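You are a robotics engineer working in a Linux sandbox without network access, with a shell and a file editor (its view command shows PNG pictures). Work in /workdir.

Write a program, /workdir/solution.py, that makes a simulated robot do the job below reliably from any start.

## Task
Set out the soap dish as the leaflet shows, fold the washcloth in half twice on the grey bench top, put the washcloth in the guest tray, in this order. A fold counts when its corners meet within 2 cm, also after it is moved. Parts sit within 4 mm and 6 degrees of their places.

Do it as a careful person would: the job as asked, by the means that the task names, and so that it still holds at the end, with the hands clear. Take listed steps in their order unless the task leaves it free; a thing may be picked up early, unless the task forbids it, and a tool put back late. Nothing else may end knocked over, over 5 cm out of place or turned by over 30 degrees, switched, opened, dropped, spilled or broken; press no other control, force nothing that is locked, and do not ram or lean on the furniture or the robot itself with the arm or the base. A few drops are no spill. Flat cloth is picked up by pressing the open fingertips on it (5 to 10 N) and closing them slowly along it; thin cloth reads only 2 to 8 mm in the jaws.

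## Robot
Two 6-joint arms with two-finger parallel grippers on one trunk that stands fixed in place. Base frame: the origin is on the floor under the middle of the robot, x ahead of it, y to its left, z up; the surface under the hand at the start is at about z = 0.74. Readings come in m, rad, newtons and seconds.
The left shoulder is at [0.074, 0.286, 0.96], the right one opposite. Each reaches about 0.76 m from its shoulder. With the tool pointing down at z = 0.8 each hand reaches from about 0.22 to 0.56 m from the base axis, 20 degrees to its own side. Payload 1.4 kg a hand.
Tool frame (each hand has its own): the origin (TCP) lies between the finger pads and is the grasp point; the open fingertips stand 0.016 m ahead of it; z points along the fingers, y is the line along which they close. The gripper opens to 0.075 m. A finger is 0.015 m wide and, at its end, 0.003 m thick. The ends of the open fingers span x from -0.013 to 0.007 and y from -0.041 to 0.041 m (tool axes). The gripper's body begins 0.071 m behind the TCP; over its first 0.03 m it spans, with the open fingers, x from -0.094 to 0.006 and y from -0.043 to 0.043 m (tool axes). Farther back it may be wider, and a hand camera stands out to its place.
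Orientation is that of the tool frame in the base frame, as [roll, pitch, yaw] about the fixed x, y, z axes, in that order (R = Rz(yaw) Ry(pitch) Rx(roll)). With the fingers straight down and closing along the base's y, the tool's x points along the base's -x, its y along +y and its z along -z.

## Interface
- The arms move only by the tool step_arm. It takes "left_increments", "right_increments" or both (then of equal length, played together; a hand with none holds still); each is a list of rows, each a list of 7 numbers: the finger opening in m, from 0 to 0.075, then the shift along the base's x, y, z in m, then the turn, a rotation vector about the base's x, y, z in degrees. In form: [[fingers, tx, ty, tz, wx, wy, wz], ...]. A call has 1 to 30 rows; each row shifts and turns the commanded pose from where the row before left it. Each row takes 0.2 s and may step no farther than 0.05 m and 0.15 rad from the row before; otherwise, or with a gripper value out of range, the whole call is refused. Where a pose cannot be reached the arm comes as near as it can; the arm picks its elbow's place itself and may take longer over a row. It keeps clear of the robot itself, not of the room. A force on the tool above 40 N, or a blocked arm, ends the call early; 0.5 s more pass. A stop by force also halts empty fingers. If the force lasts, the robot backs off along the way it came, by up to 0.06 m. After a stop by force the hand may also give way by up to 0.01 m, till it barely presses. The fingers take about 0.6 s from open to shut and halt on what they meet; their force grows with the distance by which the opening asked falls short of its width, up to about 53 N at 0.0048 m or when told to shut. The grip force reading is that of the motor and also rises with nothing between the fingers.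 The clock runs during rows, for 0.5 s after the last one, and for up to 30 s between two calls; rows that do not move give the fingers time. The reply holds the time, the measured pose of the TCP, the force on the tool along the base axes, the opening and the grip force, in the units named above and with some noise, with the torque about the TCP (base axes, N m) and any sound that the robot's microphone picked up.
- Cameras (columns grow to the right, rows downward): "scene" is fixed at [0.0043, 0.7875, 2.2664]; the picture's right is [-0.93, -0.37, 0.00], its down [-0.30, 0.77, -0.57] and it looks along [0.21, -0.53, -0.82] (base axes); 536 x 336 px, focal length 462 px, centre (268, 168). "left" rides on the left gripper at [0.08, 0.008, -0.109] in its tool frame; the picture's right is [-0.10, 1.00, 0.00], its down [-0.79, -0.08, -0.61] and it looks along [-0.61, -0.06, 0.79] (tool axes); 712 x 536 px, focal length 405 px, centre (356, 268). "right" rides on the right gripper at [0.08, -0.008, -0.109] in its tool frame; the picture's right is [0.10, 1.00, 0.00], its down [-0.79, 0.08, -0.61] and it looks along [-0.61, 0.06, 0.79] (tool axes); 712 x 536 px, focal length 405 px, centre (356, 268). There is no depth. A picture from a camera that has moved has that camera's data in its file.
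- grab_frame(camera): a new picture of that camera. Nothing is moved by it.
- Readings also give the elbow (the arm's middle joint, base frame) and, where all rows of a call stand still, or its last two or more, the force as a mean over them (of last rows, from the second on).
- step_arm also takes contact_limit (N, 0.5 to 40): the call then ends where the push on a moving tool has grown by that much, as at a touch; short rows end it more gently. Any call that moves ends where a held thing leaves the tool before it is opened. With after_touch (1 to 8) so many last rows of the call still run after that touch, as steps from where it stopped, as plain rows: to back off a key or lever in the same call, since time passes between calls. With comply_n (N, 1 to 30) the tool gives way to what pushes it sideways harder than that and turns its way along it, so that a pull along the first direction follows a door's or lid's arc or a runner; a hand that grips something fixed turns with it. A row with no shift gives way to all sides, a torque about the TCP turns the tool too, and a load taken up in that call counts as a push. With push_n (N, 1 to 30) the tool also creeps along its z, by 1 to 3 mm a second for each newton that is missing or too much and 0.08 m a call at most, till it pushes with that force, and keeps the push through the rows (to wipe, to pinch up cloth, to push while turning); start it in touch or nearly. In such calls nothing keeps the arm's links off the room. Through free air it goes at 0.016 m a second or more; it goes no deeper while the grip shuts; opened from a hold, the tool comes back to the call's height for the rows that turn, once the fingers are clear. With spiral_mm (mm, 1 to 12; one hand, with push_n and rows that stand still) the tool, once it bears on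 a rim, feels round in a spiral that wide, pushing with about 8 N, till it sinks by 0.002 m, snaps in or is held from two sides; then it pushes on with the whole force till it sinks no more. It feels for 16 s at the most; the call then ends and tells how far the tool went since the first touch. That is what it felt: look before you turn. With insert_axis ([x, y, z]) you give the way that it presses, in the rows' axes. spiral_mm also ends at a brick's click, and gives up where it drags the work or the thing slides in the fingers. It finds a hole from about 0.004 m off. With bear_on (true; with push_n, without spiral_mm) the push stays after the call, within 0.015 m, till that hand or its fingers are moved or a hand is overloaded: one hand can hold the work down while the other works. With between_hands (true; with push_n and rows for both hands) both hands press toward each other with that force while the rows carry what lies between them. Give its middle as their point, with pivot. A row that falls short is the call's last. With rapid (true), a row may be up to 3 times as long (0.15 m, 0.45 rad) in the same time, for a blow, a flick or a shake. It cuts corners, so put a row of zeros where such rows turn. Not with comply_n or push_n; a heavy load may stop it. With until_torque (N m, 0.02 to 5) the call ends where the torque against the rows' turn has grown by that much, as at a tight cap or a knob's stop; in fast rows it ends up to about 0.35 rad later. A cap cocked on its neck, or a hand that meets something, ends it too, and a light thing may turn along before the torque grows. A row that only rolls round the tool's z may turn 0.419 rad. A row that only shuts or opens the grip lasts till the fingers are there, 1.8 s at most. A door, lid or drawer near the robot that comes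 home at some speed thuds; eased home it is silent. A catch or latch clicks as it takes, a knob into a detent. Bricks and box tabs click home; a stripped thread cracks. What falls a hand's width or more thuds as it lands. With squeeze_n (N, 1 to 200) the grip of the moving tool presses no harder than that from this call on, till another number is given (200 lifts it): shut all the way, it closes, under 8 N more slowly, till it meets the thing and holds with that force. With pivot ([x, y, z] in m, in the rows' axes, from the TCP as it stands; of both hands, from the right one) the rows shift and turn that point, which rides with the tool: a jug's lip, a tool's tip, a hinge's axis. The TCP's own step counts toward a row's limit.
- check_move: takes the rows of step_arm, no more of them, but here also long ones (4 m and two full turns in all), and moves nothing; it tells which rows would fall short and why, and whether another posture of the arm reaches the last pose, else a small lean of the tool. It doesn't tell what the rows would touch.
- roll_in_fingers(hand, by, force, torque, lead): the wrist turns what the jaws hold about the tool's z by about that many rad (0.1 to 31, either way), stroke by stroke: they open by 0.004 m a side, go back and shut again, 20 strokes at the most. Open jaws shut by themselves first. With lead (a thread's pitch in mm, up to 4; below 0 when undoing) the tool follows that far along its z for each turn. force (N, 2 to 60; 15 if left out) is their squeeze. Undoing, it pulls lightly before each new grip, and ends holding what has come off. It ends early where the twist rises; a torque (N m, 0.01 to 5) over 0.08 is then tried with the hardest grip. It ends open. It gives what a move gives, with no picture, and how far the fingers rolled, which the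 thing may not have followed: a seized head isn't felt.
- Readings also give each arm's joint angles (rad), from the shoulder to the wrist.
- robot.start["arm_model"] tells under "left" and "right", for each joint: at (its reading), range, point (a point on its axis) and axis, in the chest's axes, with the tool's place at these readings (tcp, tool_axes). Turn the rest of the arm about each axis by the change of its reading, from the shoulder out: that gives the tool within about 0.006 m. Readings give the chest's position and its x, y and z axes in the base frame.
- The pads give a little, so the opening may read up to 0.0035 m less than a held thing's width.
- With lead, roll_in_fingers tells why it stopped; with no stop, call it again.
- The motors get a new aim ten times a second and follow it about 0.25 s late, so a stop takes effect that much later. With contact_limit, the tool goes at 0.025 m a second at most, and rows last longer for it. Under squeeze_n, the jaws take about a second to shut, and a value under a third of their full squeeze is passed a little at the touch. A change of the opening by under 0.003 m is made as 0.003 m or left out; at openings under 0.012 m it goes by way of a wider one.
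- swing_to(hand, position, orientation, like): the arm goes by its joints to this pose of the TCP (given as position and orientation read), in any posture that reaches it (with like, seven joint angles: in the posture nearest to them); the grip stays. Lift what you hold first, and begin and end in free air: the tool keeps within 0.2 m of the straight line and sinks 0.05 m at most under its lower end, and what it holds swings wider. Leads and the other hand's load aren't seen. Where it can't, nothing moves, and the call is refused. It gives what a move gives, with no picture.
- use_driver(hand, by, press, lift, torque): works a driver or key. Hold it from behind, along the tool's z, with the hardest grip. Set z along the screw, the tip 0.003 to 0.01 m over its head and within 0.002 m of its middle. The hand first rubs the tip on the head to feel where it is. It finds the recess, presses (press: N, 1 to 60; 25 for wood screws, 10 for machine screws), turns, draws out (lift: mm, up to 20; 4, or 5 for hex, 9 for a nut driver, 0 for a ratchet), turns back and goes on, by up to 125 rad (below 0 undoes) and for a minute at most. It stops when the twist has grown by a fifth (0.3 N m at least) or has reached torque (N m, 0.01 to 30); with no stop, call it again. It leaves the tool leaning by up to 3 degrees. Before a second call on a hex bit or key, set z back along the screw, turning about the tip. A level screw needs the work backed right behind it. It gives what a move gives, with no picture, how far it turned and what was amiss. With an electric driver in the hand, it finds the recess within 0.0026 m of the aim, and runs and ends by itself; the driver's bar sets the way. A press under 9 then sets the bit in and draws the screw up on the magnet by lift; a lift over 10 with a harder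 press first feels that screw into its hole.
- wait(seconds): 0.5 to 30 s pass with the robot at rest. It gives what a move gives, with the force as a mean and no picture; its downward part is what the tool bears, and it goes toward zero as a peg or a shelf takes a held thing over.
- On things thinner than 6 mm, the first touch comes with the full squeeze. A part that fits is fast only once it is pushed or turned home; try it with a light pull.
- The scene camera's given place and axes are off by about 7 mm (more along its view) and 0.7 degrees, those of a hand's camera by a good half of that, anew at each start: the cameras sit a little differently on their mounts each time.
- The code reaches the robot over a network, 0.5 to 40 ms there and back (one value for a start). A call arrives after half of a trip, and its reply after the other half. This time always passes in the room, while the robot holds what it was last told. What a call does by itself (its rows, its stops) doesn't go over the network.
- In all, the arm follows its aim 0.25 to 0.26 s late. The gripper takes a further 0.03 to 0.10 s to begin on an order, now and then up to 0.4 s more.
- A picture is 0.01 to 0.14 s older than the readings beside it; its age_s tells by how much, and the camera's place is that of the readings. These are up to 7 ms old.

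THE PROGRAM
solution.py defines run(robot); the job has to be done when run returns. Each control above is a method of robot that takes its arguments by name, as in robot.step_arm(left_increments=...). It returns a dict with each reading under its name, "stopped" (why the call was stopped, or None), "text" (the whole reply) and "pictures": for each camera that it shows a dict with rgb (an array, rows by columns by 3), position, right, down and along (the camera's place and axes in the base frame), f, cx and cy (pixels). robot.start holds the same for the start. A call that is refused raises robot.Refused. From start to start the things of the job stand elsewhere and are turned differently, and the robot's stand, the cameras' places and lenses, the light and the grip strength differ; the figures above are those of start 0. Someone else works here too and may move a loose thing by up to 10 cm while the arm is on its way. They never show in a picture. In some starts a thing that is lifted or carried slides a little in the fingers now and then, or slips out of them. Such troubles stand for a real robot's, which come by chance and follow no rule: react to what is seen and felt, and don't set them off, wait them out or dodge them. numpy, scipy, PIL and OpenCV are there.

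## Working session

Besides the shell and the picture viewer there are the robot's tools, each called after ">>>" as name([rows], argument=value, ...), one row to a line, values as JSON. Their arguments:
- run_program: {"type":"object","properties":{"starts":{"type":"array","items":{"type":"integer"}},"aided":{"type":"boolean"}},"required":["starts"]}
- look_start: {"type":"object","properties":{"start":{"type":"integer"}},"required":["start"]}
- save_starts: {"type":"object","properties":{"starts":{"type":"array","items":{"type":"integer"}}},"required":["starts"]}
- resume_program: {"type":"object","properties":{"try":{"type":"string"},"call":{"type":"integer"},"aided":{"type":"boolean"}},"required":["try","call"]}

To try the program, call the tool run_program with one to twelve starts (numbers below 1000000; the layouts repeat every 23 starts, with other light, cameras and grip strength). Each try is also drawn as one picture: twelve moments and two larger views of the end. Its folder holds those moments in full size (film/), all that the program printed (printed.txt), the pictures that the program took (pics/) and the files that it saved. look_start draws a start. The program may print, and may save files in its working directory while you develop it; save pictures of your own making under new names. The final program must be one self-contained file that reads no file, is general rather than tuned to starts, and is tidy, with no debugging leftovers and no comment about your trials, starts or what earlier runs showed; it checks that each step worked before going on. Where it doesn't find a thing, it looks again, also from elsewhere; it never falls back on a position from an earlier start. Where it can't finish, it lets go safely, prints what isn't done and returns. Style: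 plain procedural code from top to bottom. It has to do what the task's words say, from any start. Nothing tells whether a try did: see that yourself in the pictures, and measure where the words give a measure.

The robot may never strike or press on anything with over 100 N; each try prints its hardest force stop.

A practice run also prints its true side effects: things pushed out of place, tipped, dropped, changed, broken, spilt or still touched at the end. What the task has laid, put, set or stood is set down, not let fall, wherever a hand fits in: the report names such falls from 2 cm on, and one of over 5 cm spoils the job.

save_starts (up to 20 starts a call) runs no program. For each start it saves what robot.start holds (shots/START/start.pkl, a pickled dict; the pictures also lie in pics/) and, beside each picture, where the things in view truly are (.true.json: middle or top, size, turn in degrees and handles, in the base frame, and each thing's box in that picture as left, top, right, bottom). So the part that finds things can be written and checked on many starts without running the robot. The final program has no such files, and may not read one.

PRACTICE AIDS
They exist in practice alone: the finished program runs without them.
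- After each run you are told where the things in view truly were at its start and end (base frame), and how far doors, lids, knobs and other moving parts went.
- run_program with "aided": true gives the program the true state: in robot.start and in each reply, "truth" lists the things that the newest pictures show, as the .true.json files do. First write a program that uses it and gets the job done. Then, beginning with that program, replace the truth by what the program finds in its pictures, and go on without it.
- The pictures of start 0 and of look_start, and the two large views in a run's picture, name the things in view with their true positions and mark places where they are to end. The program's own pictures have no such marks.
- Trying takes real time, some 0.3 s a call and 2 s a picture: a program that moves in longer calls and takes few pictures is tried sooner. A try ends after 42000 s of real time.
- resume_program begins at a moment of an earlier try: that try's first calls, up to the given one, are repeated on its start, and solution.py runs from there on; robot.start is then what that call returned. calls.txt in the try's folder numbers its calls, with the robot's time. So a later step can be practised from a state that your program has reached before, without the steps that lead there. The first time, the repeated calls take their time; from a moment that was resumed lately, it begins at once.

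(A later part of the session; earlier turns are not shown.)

>>> run_program(starts=[140,143,135,134,151,152,153,154,155,156,157,158], aided=true)

```text
start 140: the program ran to its end; ended at 1445 s after 842 calls; force stops 0; side effects: washcloth is still touched; picture: runs/046_start140/film.png
truly, at the start (base frame, m): guest tray middle [0.524, -0.28, 0.753], turned -116.0 degrees; soap dish middle [0.332, 0.191, 0.749], turned 78.0 degrees; slatted soap rest middle [0.609, -0.006, 0.751], turned 148.0 degrees; soap bar middle [0.545, 0.12, 0.753], turned -90.0 degrees; washcloth middle [0.459, 0.01, 0.758], its own corners [[0.491, 0.012, 0.743], [0.538, -0.087, 0.743], [0.317, 0.005, 0.746], [0.462, 0.153, 0.744]], 43% lying open; grey bench top top [0.635, -0.45, 0.74], turned -90.0 degrees; guest tray top [0.489, -0.263, 0.745], turned -116.0 degrees; long peg middle [0.555, -0.517, 0.783], turned -90.0 degrees
truly, at the end (base frame, m): guest tray middle [0.494, -0.271, 0.753], turned -115.0 degrees; soap dish middle [0.583, -0.314, 0.754], turned 65.0 degrees; washcloth middle [0.527, 0.051, 0.803], its own corners [[0.527, -0.093, 0.761], [0.515, 0.18, 0.744], [0.506, 0.197, 0.745], [0.476, -0.079, 0.748]], 22% lying open; guest tray top [0.458, -0.254, 0.745], turned -115.0 degrees; guest tray leaflet middle [0.829, -0.163, 0.873], turned -92.0 degrees
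p 423 d[1,0,0]0/0 r[0,0,0]-1/0 s[0,0,0]-1/0  s s F269 H7 ~10 Q28 s-20,x-6,i4,d11 ~10 t l S17 s-9,x-3,i5,d14 s[0,0,0]-1/0 ~15 OK | k s F270 time up wall 125

start 143: the program ran to its end; ended at 1534 s after 872 calls; force stops 0; side effects: washcloth is still touched; picture: runs/046_start143/film.png
truly, at the start (base frame, m): guest tray middle [0.485, -0.169, 0.753], turned 78.0 degrees; soap dish middle [0.313, 0.321, 0.749], turned 120.0 degrees; slatted soap rest middle [0.621, 0.17, 0.751], turned -43.0 degrees; soap bar middle [0.466, 0.338, 0.753], turned -29.0 degrees; washcloth middle [0.409, 0.11, 0.758], its own corners [[0.441, 0.112, 0.743], [0.488, 0.013, 0.743], [0.267, 0.105, 0.746], [0.412, 0.253, 0.744]], 43% lying open; grey bench top top [0.585, -0.35, 0.74], turned -90.0 degrees; guest tray top [0.523, -0.178, 0.745], turned 78.0 degrees
truly, at the end (base frame, m): guest tray middle [0.484, -0.167, 0.753], turned 77.0 degrees; soap dish middle [0.387, -0.145, 0.754], turned 77.0 degrees; slatted soap rest middle [0.386, -0.148, 0.76], turned -104.0 degrees; soap bar middle [0.384, -0.146, 0.784], turned -102.0 degrees; washcloth middle [0.414, 0.284, 0.747], its own corners [[0.473, 0.424, 0.748], [0.478, 0.42, 0.753], [0.474, 0.144, 0.748], [0.48, 0.148, 0.743]], 50% lying open; grey bench top top [0.585, -0.35, 0.74], turned -90.0 degrees; guest tray top [0.522, -0.176, 0.745], turned 77.0 degrees; peg deck middle [0.35, -0.545, 0.762], turned -90.0 degrees; long peg middle [0.505, -0.417, 0.783], turned -90.0 degrees; long peg middle [0.505, -0.465, 0.783], turned -90.0 degrees; long peg middle [0.505, -0.513, 0.783], turned -90.0 degrees; long peg middle [0.565, -0.441, 0.783], turned -90.0 degrees; long peg block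 middle [0.535, -0.465, 0.75], turned -90.0 degrees; long peg middle [0.565, -0.489, 0.783], turned -90.0 degrees; amber bottle middle [0.297, -0.76, 0.785], turned -90.0 degrees
p p 390 d[0,-1,0]0/0 r[-3,-2,0]0/0 s[-1,-1,0]1/0  s F270 H6 ~8 Q15 s-9,x-8,i0,d6 ~15 t l d S17 s4,x-10,i-3,d12 s[-2,2,0]1/0 ~17 OK | k s s F271 H10 ~12 time up wall 125

start 135: the program ran to its end; ended at 1414 s after 809 calls; force stops 0; side effects: washcloth is still touched; picture: runs/046_start135/film.png
truly, at the start (base frame, m): guest tray middle [0.46, -0.26, 0.753], turned 97.0 degrees; soap dish middle [0.532, 0.089, 0.749], turned 16.0 degrees; slatted soap rest middle [0.552, -0.031, 0.751], turned -6.0 degrees; soap bar middle [0.342, 0.22, 0.753], turned 156.0 degrees; washcloth middle [0.353, -0.015, 0.758], its own corners [[0.371, -0.018, 0.743], [0.431, -0.115, 0.743], [0.242, -0.006, 0.744], [0.361, 0.119, 0.744]], 39% lying open; grey bench top top [0.535, -0.45, 0.74], turned -90.0 degrees; guest tray top [0.498, -0.255, 0.745], turned 97.0 degrees
truly, at the end (base frame, m): guest tray middle [0.464, -0.271, 0.753], turned 99.0 degrees; soap dish middle [0.365, -0.285, 0.754], turned -81.0 degrees; slatted soap rest middle [0.363, -0.283, 0.76], turned -81.0 degrees; soap bar middle [0.366, -0.284, 0.784], turned -82.0 degrees; washcloth middle [0.369, 0.022, 0.75], its own corners [[0.255, -0.074, 0.75], [0.363, 0.15, 0.743], [0.427, 0.022, 0.743], [0.271, -0.085, 0.744]], 50% lying open; grey bench top top [0.535, -0.45, 0.74], turned -90.0 degrees; guest tray top [0.503, -0.265, 0.745], turned 99.0 degrees; long peg middle [0.455, -0.517, 0.783], turned -90.0 degrees; long peg middle [0.455, -0.565, 0.783], turned -90.0 degrees; peg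 deck middle [0.3, -0.645, 0.762], turned -90.0 degrees; long peg middle [0.515, -0.541, 0.783], turned -90.0 degrees; long peg middle [0.455, -0.613, 0.783], turned -90.0 degrees; long peg block middle [0.485, -0.565, 0.75], turned -90.0 degrees; long peg middle [0.515, -0.589, 0.783], turned -90.0 degrees
p 350 d[2,0,0]0/0 r[4,2,0]0/0 s[2,-1,0]-1/0  s s s F269 H5 ~5 Q15 s-8,x-8,i2,d9 ~16 t l S15 s5,x-1,i2,d14 s[2,-1,0]-1/0 ~16 OK | k time up wall 125

start 134: the program ran to its end; ended at 1441 s after 839 calls; force stops 0; side effects: washcloth is still touched; picture: runs/046_start134/film.png
truly, at the start (base frame, m): guest tray middle [0.446, -0.273, 0.753], turned -77.0 degrees; soap dish middle [0.42, 0.285, 0.749], turned -155.0 degrees; slatted soap rest middle [0.573, 0.127, 0.751], turned -28.0 degrees; soap bar middle [0.591, -0.043, 0.753], turned -39.0 degrees; washcloth middle [0.409, 0.06, 0.758], its own corners [[0.441, 0.062, 0.743], [0.488, -0.037, 0.743], [0.267, 0.055, 0.746], [0.412, 0.203, 0.744]], 43% lying open; grey bench top top [0.585, -0.4, 0.74], turned -90.0 degrees; guest tray top [0.408, -0.282, 0.745], turned -77.0 degrees; long peg middle [0.505, -0.467, 0.783], turned -90.0 degrees
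truly, at the end (base frame, m): guest tray middle [0.446, -0.273, 0.753], turned -77.0 degrees; soap dish middle [0.543, -0.251, 0.754], turned -77.0 degrees; slatted soap rest middle [0.544, -0.253, 0.76], turned -77.0 degrees; soap bar middle [0.544, -0.253, 0.784], turned -76.0 degrees; washcloth middle [0.43, 0.026, 0.831], its own corners [[0.358, -0.119, 0.743], [0.464, -0.095, 0.926], [0.459, 0.171, 0.932], [0.355, 0.156, 0.747]], 40% lying open; grey bench top top [0.585, -0.4, 0.74], turned -90.0 degrees; guest tray top [0.408, -0.282, 0.745], turned -77.0 degrees; guest tray leaflet middle [0.755, -0.099, 0.873], turned -92.0 degrees; long peg middle [0.505, -0.467, 0.783], turned -90.0 degrees; long peg middle [0.565, -0.491, 0.783], turned -90.0 degrees
p 398 d[0,-1,0]0/0 r[3,0,0]0/0 s[2,0,0]1/0  s F265 H33 ~36 s s F264 H27 ~27 s s s time up wall 125

start 151: the program ran to its end; ended at 1471 s after 829 calls; force stops 0; side effects: none; picture: runs/046_start151/film.png
truly, at the start (base frame, m): guest tray middle [0.446, -0.351, 0.753], turned -129.0 degrees; soap dish middle [0.563, -0.041, 0.749], turned 91.0 degrees; slatted soap rest middle [0.458, 0.155, 0.751], turned -73.0 degrees; soap bar middle [0.315, 0.186, 0.753], turned -113.0 degrees; washcloth middle [0.395, -0.042, 0.76], its own corners [[0.412, -0.041, 0.743], [0.473, -0.129, 0.743], [0.262, -0.039, 0.743], [0.401, 0.1, 0.744]], 37% lying open; grey bench top top [0.585, -0.5, 0.74], turned -90.0 degrees; guest tray top [0.416, -0.326, 0.745], turned -129.0 degrees; long peg middle [0.505, -0.567, 0.783], turned -90.0 degrees; guest tray leaflet middle [0.766, -0.181, 0.873], turned -87.0 degrees
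truly, at the end (base frame, m): guest tray middle [0.446, -0.351, 0.753], turned -129.0 degrees; soap dish middle [0.523, -0.413, 0.754], turned 51.0 degrees; slatted soap rest middle [0.523, -0.412, 0.76], turned 53.0 degrees; soap bar middle [0.522, -0.413, 0.784], turned -128.0 degrees; washcloth middle [0.431, 0.016, 0.743], its own corners [[0.298, 0.16, 0.744], [0.571, 0.146, 0.743], [0.563, -0.125, 0.748], [0.29, -0.119, 0.747]], 100% lying open; grey bench top top [0.585, -0.5, 0.74], turned -90.0 degrees; guest tray top [0.416, -0.326, 0.745], turned -129.0 degrees; long peg middle [0.505, -0.567, 0.783], turned -90.0 degrees; long peg middle [0.505, -0.615, 0.783], turned -90.0 degrees; peg deck middle [0.35, -0.695, 0.762], turned -90.0 degrees; long peg middle [0.565, -0.591, 0.783], turned -90.0 degrees; long peg middle [0.505, -0.663, 0.783], turned -90.0 degrees; long peg block middle [0.535, -0.615, 0.75], turned -90.0 degrees; long peg middle [0.565, -0.639, 0.783], turned -90.0 degrees
p 310 d[0,-1,0]0/0 r[-1,-2,0]2/0 s[0,-2,0]1/0  s F267 H9 ~9 Q22 s-14,x3,i-5,d13 ~19 t l S17 s-0,x4,i-2,d17 s[0,-2,0]1/0 ~18 OK | k s s F271 H16 ~19 s time up wall 125

start 152: the program ran to its end; ended at 1428 s after 806 calls; force stops 0; side effects: washcloth is still touched; picture: runs/046_start152/film.png
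truly, at the start (base frame, m): guest tray middle [0.504, -0.275, 0.753], turned 107.0 degrees; soap dish middle [0.595, 0.124, 0.749], turned -88.0 degrees; slatted soap rest middle [0.472, 0.2, 0.751], turned 160.0 degrees; soap bar middle [0.607, -0.031, 0.753], turned -177.0 degrees; washcloth middle [0.439, -0.006, 0.759], its own corners [[0.461, -0.001, 0.743], [0.522, -0.101, 0.743], [0.325, 0.009, 0.743], [0.47, 0.132, 0.744]], 39% lying open; grey bench top top [0.635, -0.45, 0.74], turned -90.0 degrees; guest tray top [0.541, -0.264, 0.745], turned 107.0 degrees
truly, at the end (base frame, m): guest tray middle [0.513, -0.273, 0.753], turned 107.0 degrees; soap dish middle [0.418, -0.302, 0.754], turned 107.0 degrees; soap bar middle [0.418, -0.301, 0.784], turned 105.0 degrees; washcloth middle [0.466, 0.055, 0.75], its own corners [[0.309, -0.05, 0.749], [0.467, 0.029, 0.743], [0.65, 0.122, 0.758], [0.422, 0.053, 0.744]], 43% lying open; grey bench top top [0.635, -0.45, 0.74], turned -90.0 degrees; guest tray top [0.55, -0.261, 0.745], turned 107.0 degrees; guest tray leaflet middle [0.827, -0.065, 0.873], turned -94.0 degrees
p 330 d[0,-2,0]0/0 r[0,0,0]0/0 s[1,-2,0]-2/0  s s F266 H7 ~18 s F267 H2 ~5 Q13 s-1,x-10,i2,d9 ~14 t l S24 s10,x-12,i3,d15 s[1,-2,0]-2/0 ~21 no | k time up wall 125

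start 153: the program ran to its end; ended at 1414 s after 791 calls; force stops 0; side effects: washcloth is still touched; picture: runs/046_start153/film.png
truly, at the start (base frame, m): guest tray middle [0.509, -0.336, 0.753], turned 106.0 degrees; soap dish middle [0.381, 0.151, 0.749], turned -165.0 degrees; slatted soap rest middle [0.695, 0.081, 0.751], turned 3.0 degrees; soap bar middle [0.51, 0.141, 0.753], turned -103.0 degrees; washcloth middle [0.409, -0.04, 0.758], its own corners [[0.441, -0.038, 0.743], [0.488, -0.137, 0.743], [0.267, -0.045, 0.746], [0.412, 0.103, 0.744]], 43% lying open; grey bench top top [0.585, -0.5, 0.74], turned -90.0 degrees; guest tray top [0.547, -0.325, 0.745], turned 106.0 degrees
truly, at the end (base frame, m): guest tray middle [0.509, -0.336, 0.753], turned 106.0 degrees; soap dish middle [0.413, -0.364, 0.754], turned -73.0 degrees; slatted soap rest middle [0.411, -0.364, 0.76], turned 106.0 degrees; soap bar middle [0.411, -0.362, 0.784], turned 107.0 degrees; washcloth middle [0.338, 0.054, 0.746], its own corners [[0.253, -0.121, 0.743], [0.337, 0.095, 0.742], [0.355, 0.221, 0.741], [0.506, -0.008, 0.743]], 77% lying open; guest tray top [0.547, -0.325, 0.745], turned 106.0 degrees; long peg middle [0.505, -0.567, 0.783], turned -90.0 degrees; long peg middle [0.505, -0.615, 0.783], turned -90.0 degrees; peg deck middle [0.35, -0.695, 0.762], turned -90.0 degrees; long peg middle [0.565, -0.591, 0.783], turned -90.0 degrees; long peg middle [0.505, -0.663, 0.783], turned -90.0 degrees; long peg block middle [0.535, -0.615, 0.75], turned -90.0 degrees
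p p 344 d[0,0,0]1/0 r[0,1,0]0/0 s[1,0,0]1/0  s s F271 H5 ~9 Q18 s-10,x0,i0,d12 ~14 t t l S27 s9,x1,i-2,d26 s[2,1,0]1/0 ~23 no | k s time up wall 126

start 154: the program ran to its end; ended at 1536 s after 910 calls; force stops 0; side effects: none; picture: runs/046_start154/film.png
truly, at the start (base frame, m): guest tray middle [0.402, -0.207, 0.753], turned 176.0 degrees; soap dish middle [0.301, 0.261, 0.749], turned 16.0 degrees; slatted soap rest middle [0.525, 0.216, 0.751], turned 83.0 degrees; soap bar middle [0.485, 0.053, 0.753], turned 4.0 degrees; washcloth middle [0.359, 0.06, 0.758], its own corners [[0.391, 0.062, 0.743], [0.438, -0.037, 0.743], [0.217, 0.055, 0.746], [0.362, 0.204, 0.744]], 43% lying open; grey bench top top [0.535, -0.4, 0.74], turned -90.0 degrees; guest tray top [0.405, -0.168, 0.745], turned 176.0 degrees; long peg middle [0.455, -0.467, 0.783], turned -90.0 degrees
truly, at the end (base frame, m): guest tray middle [0.403, -0.2, 0.753], turned 176.0 degrees; soap dish middle [0.395, -0.299, 0.754], turned 176.0 degrees; slatted soap rest middle [0.395, -0.301, 0.76], turned -5.0 degrees; soap bar middle [0.392, -0.3, 0.784], turned -4.0 degrees; washcloth middle [0.416, 0.159, 0.752], its own corners [[0.479, 0.093, 0.743], [0.471, 0.094, 0.763], [0.472, 0.085, 0.757], [0.483, 0.093, 0.75]], 26% lying open; grey bench top top [0.535, -0.4, 0.74], turned -90.0 degrees; guest tray top [0.406, -0.161, 0.745], turned 176.0 degrees; long peg middle [0.455, -0.467, 0.783], turned -90.0 degrees; long peg middle [0.455, -0.515, 0.783], turned -90.0 degrees; peg deck middle [0.3, -0.595, 0.762], turned -90.0 degrees; long peg middle [0.455, -0.563, 0.783], turned -90.0 degrees; long peg middle [0.515, -0.491, 0.783], turned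 -90.0 degrees; long peg block middle [0.485, -0.515, 0.75], turned -90.0 degrees; long peg middle [0.515, -0.539, 0.783], turned -90.0 degrees
p p p 462 d[1,-1,0]0/0 r[0,0,0]-1/0 s[3,0,0]-1/0  s F261 H4 ~6 Q12 s-2,x-5,i2,d12 ~12 t l S18 s5,x-6,i2,d16 s[4,1,0]0/0 ~18 OK | k s F268 H5 ~7 time up wall 125

start 155: the program ran to its end; ended at 1654 s after 978 calls; force stops 0; side effects: washcloth is still touched; picture: runs/046_start155/film.png
truly, at the start (base frame, m): guest tray middle [0.492, -0.37, 0.753], turned -91.0 degrees; soap dish middle [0.441, 0.166, 0.749], turned -65.0 degrees; slatted soap rest middle [0.622, -0.036, 0.751], turned -60.0 degrees; soap bar middle [0.541, 0.142, 0.753], turned -120.0 degrees; washcloth middle [0.468, -0.07, 0.758], its own corners [[0.478, -0.071, 0.743], [0.556, -0.155, 0.743], [0.337, -0.07, 0.743], [0.469, 0.076, 0.744]], 41% lying open; grey bench top top [0.635, -0.5, 0.74], turned -90.0 degrees; guest tray top [0.453, -0.369, 0.745], turned -91.0 degrees
truly, at the end (base frame, m): guest tray middle [0.49, -0.368, 0.753], turned -90.0 degrees; soap dish middle [0.589, -0.369, 0.754], turned 89.0 degrees; slatted soap rest middle [0.59, -0.37, 0.76], turned 90.0 degrees; soap bar middle [0.59, -0.37, 0.784], turned -90.0 degrees; washcloth middle [0.455, 0.0, 0.752], its own corners [[0.325, 0.12, 0.76], [0.415, -0.042, 0.743], [0.613, -0.042, 0.744], [0.483, 0.053, 0.745]], 38% lying open; grey bench top top [0.635, -0.5, 0.74], turned -90.0 degrees; guest tray top [0.451, -0.368, 0.745], turned -90.0 degrees; guest tray leaflet middle [0.83, -0.227, 0.873], turned -98.0 degrees
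p p 601 d[1,-1,0]-1/0 r[2,0,0]0/0 s[2,0,0]0/0  s F262 H2 ~5 Q14 s-7,x-4,i0,d11 ~12 t t l S17 s7,x1,i1,d17 s[2,0,0]0/0 ~19 OK | k k time up wall 125

start 156: the program ran to its end; ended at 1477 s after 783 calls; force stops 0; side effects: washcloth is still touched; picture: runs/046_start156/film.png
truly, at the start (base frame, m): guest tray middle [0.538, -0.297, 0.753], turned 148.0 degrees; soap dish middle [0.536, 0.215, 0.749], turned -88.0 degrees; slatted soap rest middle [0.596, 0.084, 0.751], turned 80.0 degrees; soap bar middle [0.659, -0.051, 0.753], turned -34.0 degrees; washcloth middle [0.436, -0.006, 0.758], its own corners [[0.453, -0.005, 0.743], [0.516, -0.096, 0.743], [0.292, -0.023, 0.748], [0.467, 0.127, 0.744]], 46% lying open; grey bench top top [0.635, -0.45, 0.74], turned -90.0 degrees; guest tray top [0.558, -0.264, 0.745], turned 148.0 degrees; long peg middle [0.555, -0.517, 0.783], turned -90.0 degrees
truly, at the end (base frame, m): guest tray middle [0.54, -0.292, 0.753], turned 148.0 degrees; soap dish middle [0.488, -0.376, 0.754], turned -32.0 degrees; slatted soap rest middle [0.486, -0.377, 0.76], turned 148.0 degrees; soap bar middle [0.488, -0.376, 0.784], turned -31.0 degrees; washcloth middle [0.448, 0.043, 0.747], its own corners [[0.318, -0.078, 0.743], [0.573, -0.079, 0.749], [0.552, 0.018, 0.754], [0.323, 0.141, 0.748]], 71% lying open; guest tray top [0.561, -0.259, 0.745], turned 148.0 degrees; guest tray leaflet middle [0.83, -0.036, 0.873], turned -88.0 degrees; peg deck middle [0.4, -0.645, 0.762], turned -90.0 degrees; long peg middle [0.555, -0.565, 0.783], turned -90.0 degrees; long peg middle [0.555, -0.613, 0.783], turned -90.0 degrees; long peg middle [0.615, -0.541, 0.783], turned -90.0 degrees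; long peg block middle [0.585, -0.565, 0.75], turned -90.0 degrees
p p 337 d[0,-1,0]0/0 r[1,1,0]0/0 s[0,-1,0]1/0  s F255 H50 s s F270 H9 ~12 Q21 s-9,x-4,i3,d16 ~24 k s time up wall 125

start 157: the program ran to its end; ended at 1531 s after 811 calls; force stops 0; side effects: washcloth is still touched; picture: runs/046_start157/film.png
truly, at the start (base frame, m): guest tray middle [0.446, -0.273, 0.753], turned -77.0 degrees; soap dish middle [0.42, 0.285, 0.749], turned -155.0 degrees; slatted soap rest middle [0.573, 0.127, 0.751], turned -28.0 degrees; soap bar middle [0.591, -0.043, 0.753], turned -39.0 degrees; washcloth middle [0.409, 0.06, 0.758], its own corners [[0.441, 0.062, 0.743], [0.488, -0.037, 0.743], [0.267, 0.055, 0.746], [0.412, 0.203, 0.744]], 43% lying open; grey bench top top [0.585, -0.4, 0.74], turned -90.0 degrees; guest tray top [0.408, -0.282, 0.745], turned -77.0 degrees
truly, at the end (base frame, m): guest tray middle [0.446, -0.273, 0.753], turned -77.0 degrees; soap dish middle [0.544, -0.251, 0.754], turned -77.0 degrees; slatted soap rest middle [0.546, -0.25, 0.76], turned -77.0 degrees; soap bar middle [0.546, -0.252, 0.784], turned -78.0 degrees; washcloth middle [0.235, 0.028, 0.972], its own corners [[0.237, 0.23, 1.018], [0.249, 0.001, 0.911], [0.234, -0.148, 1.026], [0.243, 0.031, 0.824]], 22% lying open; grey bench top top [0.585, -0.4, 0.74], turned -90.0 degrees; guest tray top [0.408, -0.282, 0.745], turned -77.0 degrees
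314 d[1,0,0]0/0 r[0,3,0]0/0 s[2,2,0]-1/0  s s F272 H29 ~31 s F272 H28 ~32 s s F228 H32 ~33 s time up wall 125

start 158: the program ran to its end; ended at 1336 s after 704 calls; force stops 0; side effects: washcloth is still touched; picture: runs/046_start158/film.png
truly, at the start (base frame, m): guest tray middle [0.46, -0.26, 0.753], turned 97.0 degrees; soap dish middle [0.532, 0.089, 0.749], turned 16.0 degrees; slatted soap rest middle [0.552, -0.031, 0.751], turned -6.0 degrees; soap bar middle [0.342, 0.22, 0.753], turned 156.0 degrees; washcloth middle [0.353, -0.015, 0.758], its own corners [[0.371, -0.018, 0.743], [0.431, -0.115, 0.743], [0.242, -0.006, 0.744], [0.361, 0.119, 0.744]], 39% lying open; grey bench top top [0.535, -0.45, 0.74], turned -90.0 degrees; guest tray top [0.498, -0.255, 0.745], turned 97.0 degrees; long peg middle [0.455, -0.517, 0.783], turned -90.0 degrees; guest tray leaflet middle [0.761, -0.116, 0.873], turned -89.0 degrees; long peg middle [0.515, -0.541, 0.783], turned -90.0 degrees; long peg block middle [0.485, -0.565, 0.75], turned -90.0 degrees
truly, at the end (base frame, m): guest tray middle [0.46, -0.261, 0.753], turned 98.0 degrees; soap dish middle [0.362, -0.274, 0.754], turned -82.0 degrees; slatted soap rest middle [0.361, -0.273, 0.76], turned -83.0 degrees; soap bar middle [0.361, -0.274, 0.784], turned 98.0 degrees; washcloth middle [0.428, 0.048, 0.746], its own corners [[0.552, 0.057, 0.749], [0.566, -0.073, 0.744], [0.297, -0.07, 0.742], [0.314, 0.115, 0.776]], 76% lying open; grey bench top top [0.535, -0.45, 0.74], turned -90.0 degrees; guest tray top [0.499, -0.256, 0.745], turned 98.0 degrees; guest tray leaflet middle [0.761, -0.116, 0.873], turned -89.0 degrees
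p 302 d[1,-1,0]0/0 r[2,0,0]-1/0 s[1,0,0]0/0  s s s s s s s time up wall 125
```

```bash
cd /workdir; ls runs | tail -14; python3 dev/f8.py 046; python3 dev/f5.py 046
```

```text
045_start149
045_start150
046_start134
046_start135
046_start140
046_start143
046_start151
046_start152
046_start153
046_start154
046_start155
046_start156
046_start157
046_start158
046_start134   call  474 | L: len 265 far  -28 near  13 -> near-far [32, -12]  | R: len 271 far  -17 near  23 -> near-far [-2, -13]  size [270. 275.] stray 5 gaps [6. 4. 2. 2.]
046_start134   call  648 | L: len 264 far  -30 near  19 -> near-far [25, -8]   | R: len 271 far  -19 near  21 -> near-far [5, -8]    size [270. 273.] stray 8 gaps [6. 5. 3. 0.]
046_start135   call  595 | L: len 273 far  -14 near  18 -> near-far [-5, 2]    | R: len 269 far  -12 near  18 -> near-far [-2, 3]    size [275. 279.] stray 4 gaps [2. 4. 1. 3.]
046_start140   call  573 | L: len 269 far    1 near  29 -> near-far [-5, -1]   | R: len 273 far  -16 near  17 -> near-far [-6, -4]   size [273. 277.] stray 5 gaps [4. 6. 2. 1.]
046_start143   call  463 | L: len 275 far  -12 near  20 -> near-far [-5, 4]    | R: len 270 far  -19 near  16 -> near-far [2, 2]     size [274. 275.] stray 5 gaps [2. 4. 3. 2.]
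046_start143   call  811 | L: len 274 far  -13 near  18 -> near-far [-5, 4]    | R: len 271 far  -24 near  22 -> near-far [7, 7]     size [275. 275.] stray 3 gaps [4. 5. 2. 2.]
046_start151   call  406 | L: len 267 far  -25 near  15 -> near-far [8, -1]    | R: len 273 far  -18 near  19 -> near-far [0, -3]    size [276. 276.] stray 4 gaps [1. 4. 4. 3.]
046_start151   call  729 | L: len 275 far  -23 near  36 -> near-far [-3, 8]    | R: len 273 far  -26 near  20 -> near-far [14, 9]    size [275. 280.] stray 5 gaps [6. 1. 4. 0.]
046_start152   call  470 | L: len 276 far  -18 near  17 -> near-far [-6, 3]    | R: len 266 far  -11 near  16 -> near-far [0, 3]     size [273. 277.] stray 3 gaps [3. 4. 2. 5.]
046_start152   call  583 | L: len 272 far  -14 near  16 -> near-far [-1, 1]    | R: len 267 far  -18 near  26 -> near-far [-2, -1]   size [272. 277.] stray 3 gaps [0. 3. 4. 2.]
046_start153   call  464 | L: len 272 far  -30 near  23 -> near-far [2, -3]    | R: len 271 far  -10 near  18 -> near-far [-3, -4]   size [273. 278.] stray 4 gaps [1. 3. 4. 3.]
046_start154   call  556 | L: len 261 far  -23 near  23 -> near-far [-5, -1]   | R: len 269 far  -16 near  17 -> near-far [-2, -1]   size [275. 272.] stray 5 gaps [3. 7. 4. 2.]
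046_start154   call  834 | L: len 268 far  -13 near  27 -> near-far [-4, 3]    | R: len 274 far  -12 near  20 -> near-far [-4, -1]   size [278. 277.] stray 5 gaps [3. 1. 5. 4.]
046_start155   call  676 | L: len 262 far  -24 near  21 -> near-far [1, 0]     | R: len 275 far  -13 near  30 -> near-far [-1, -1]   size [275. 275.] stray 5 gaps [4. 6. 3. 4.]
046_start156   call  428 | L: len 271 far  -16 near  18 -> near-far [-50, 6]   | R: len 275 far  -23 near  21 -> near-far [-47, 10]  size [276. 273.] stray 4 gaps [4. 6. 2. 4.]
046_start156   call  578 | L: len 274 far  -18 near  27 -> near-far [3, -5]    | R: len 270 far  -14 near  20 -> near-far [-8, -4]   size [275. 278.] stray 4 gaps [4. 3. 3. 5.]
046_start157   call  452 | L: len 275 far  -21 near  26 -> near-far [27, -12]  | R: len 272 far  -10 near  20 -> near-far [-1, -14]  size [275. 278.] stray 3 gaps [2. 3. 2. 0.]
046_start157   call  565 | L: len 274 far  -29 near  25 -> near-far [24, -15]  | R: len 272 far  -10 near  21 -> near-far [-7, -19]  size [277. 279.] stray 5 gaps [4. 5. 3. 2.]
046_start157   call  735 | L: len 274 far  -29 near  27 -> near-far [23, -22]  | R: len 228 far   -3 near  19 -> near-far [-12, -24] size [271. 278.] stray 6 gaps [4. 3. 6. 0.]
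== 046_start134
== 046_start135
 H R[2,-3] L[5,-1]; over -135; over 25; G L[6,-1]; do y0=49 [-2,-10,1] x[2,-11,-15]; lo y0=47 [-2,-13,-4] x[2,-7,-8];
== 046_start140
 H R[6,4] L[5,1]; over -108; over 22; G L[5,4]; do y0=45 [4,-3,4] x[6,-11,-15]; lo y0=44 [4,-23,-12] x[6,-2,-5];
== 046_start143
 H R[-1,-2] L[5,-4]; over -128; over 20; G L[7,-4]; do y0=145 [-2,-11,-3] x[-1,-11,-15]; lo y0=145 [-2,-13,-7] x[-1,-8,-10];
== 046_start151
 H R[0,3] L[-9,2]; over -92; over 17; G L[-7,1]; do y0=-8 [3,1,11] x[-1,-15,-11]; lo y0=-8 [3,-19,-6] x[-1,-2,7];
== 046_start152
 H R[0,-3] L[6,-3]; H R[2,1] L[1,-1]; over -120; over 21; G L[5,-4]; do y0=46 [0,0,9] x[2,-13,-14]; lo y0=41 [1,-5,4] x[2,-9,-10];
== 046_start153
 H R[3,4] L[-2,3]; over -88; over 23; G L[-2,3]; do y0=-10 [4,4,9] x[3,-7,-6]; lo y0=-10 [4,-14,-2] x[4,1,4];
== 046_start154
 H R[2,1] L[4,1]; over -83; over 24; G L[4,0]; do y0=97 [2,-3,5] x[3,-6,-12]; lo y0=88 [1,-7,5] x[3,-3,-4];
== 046_start155
 H R[1,2] L[-1,-1]; over -85; over 22; G L[-1,-1]; do y0=-7 [1,6,12] x[1,-12,-13]; lo y0=-7 [1,-12,-1] x[1,-3,-3];
== 046_start156
 H R[47,-10] L[50,-6]; H R[8,4] L[-2,5]; over -102; over 24; G L[-1,1]; do y0=46 [4,-2,9] x[9,-5,-4]; lo y0=45 [4,-15,1] x[9,-1,2];
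== 046_start157
== 046_start158
```

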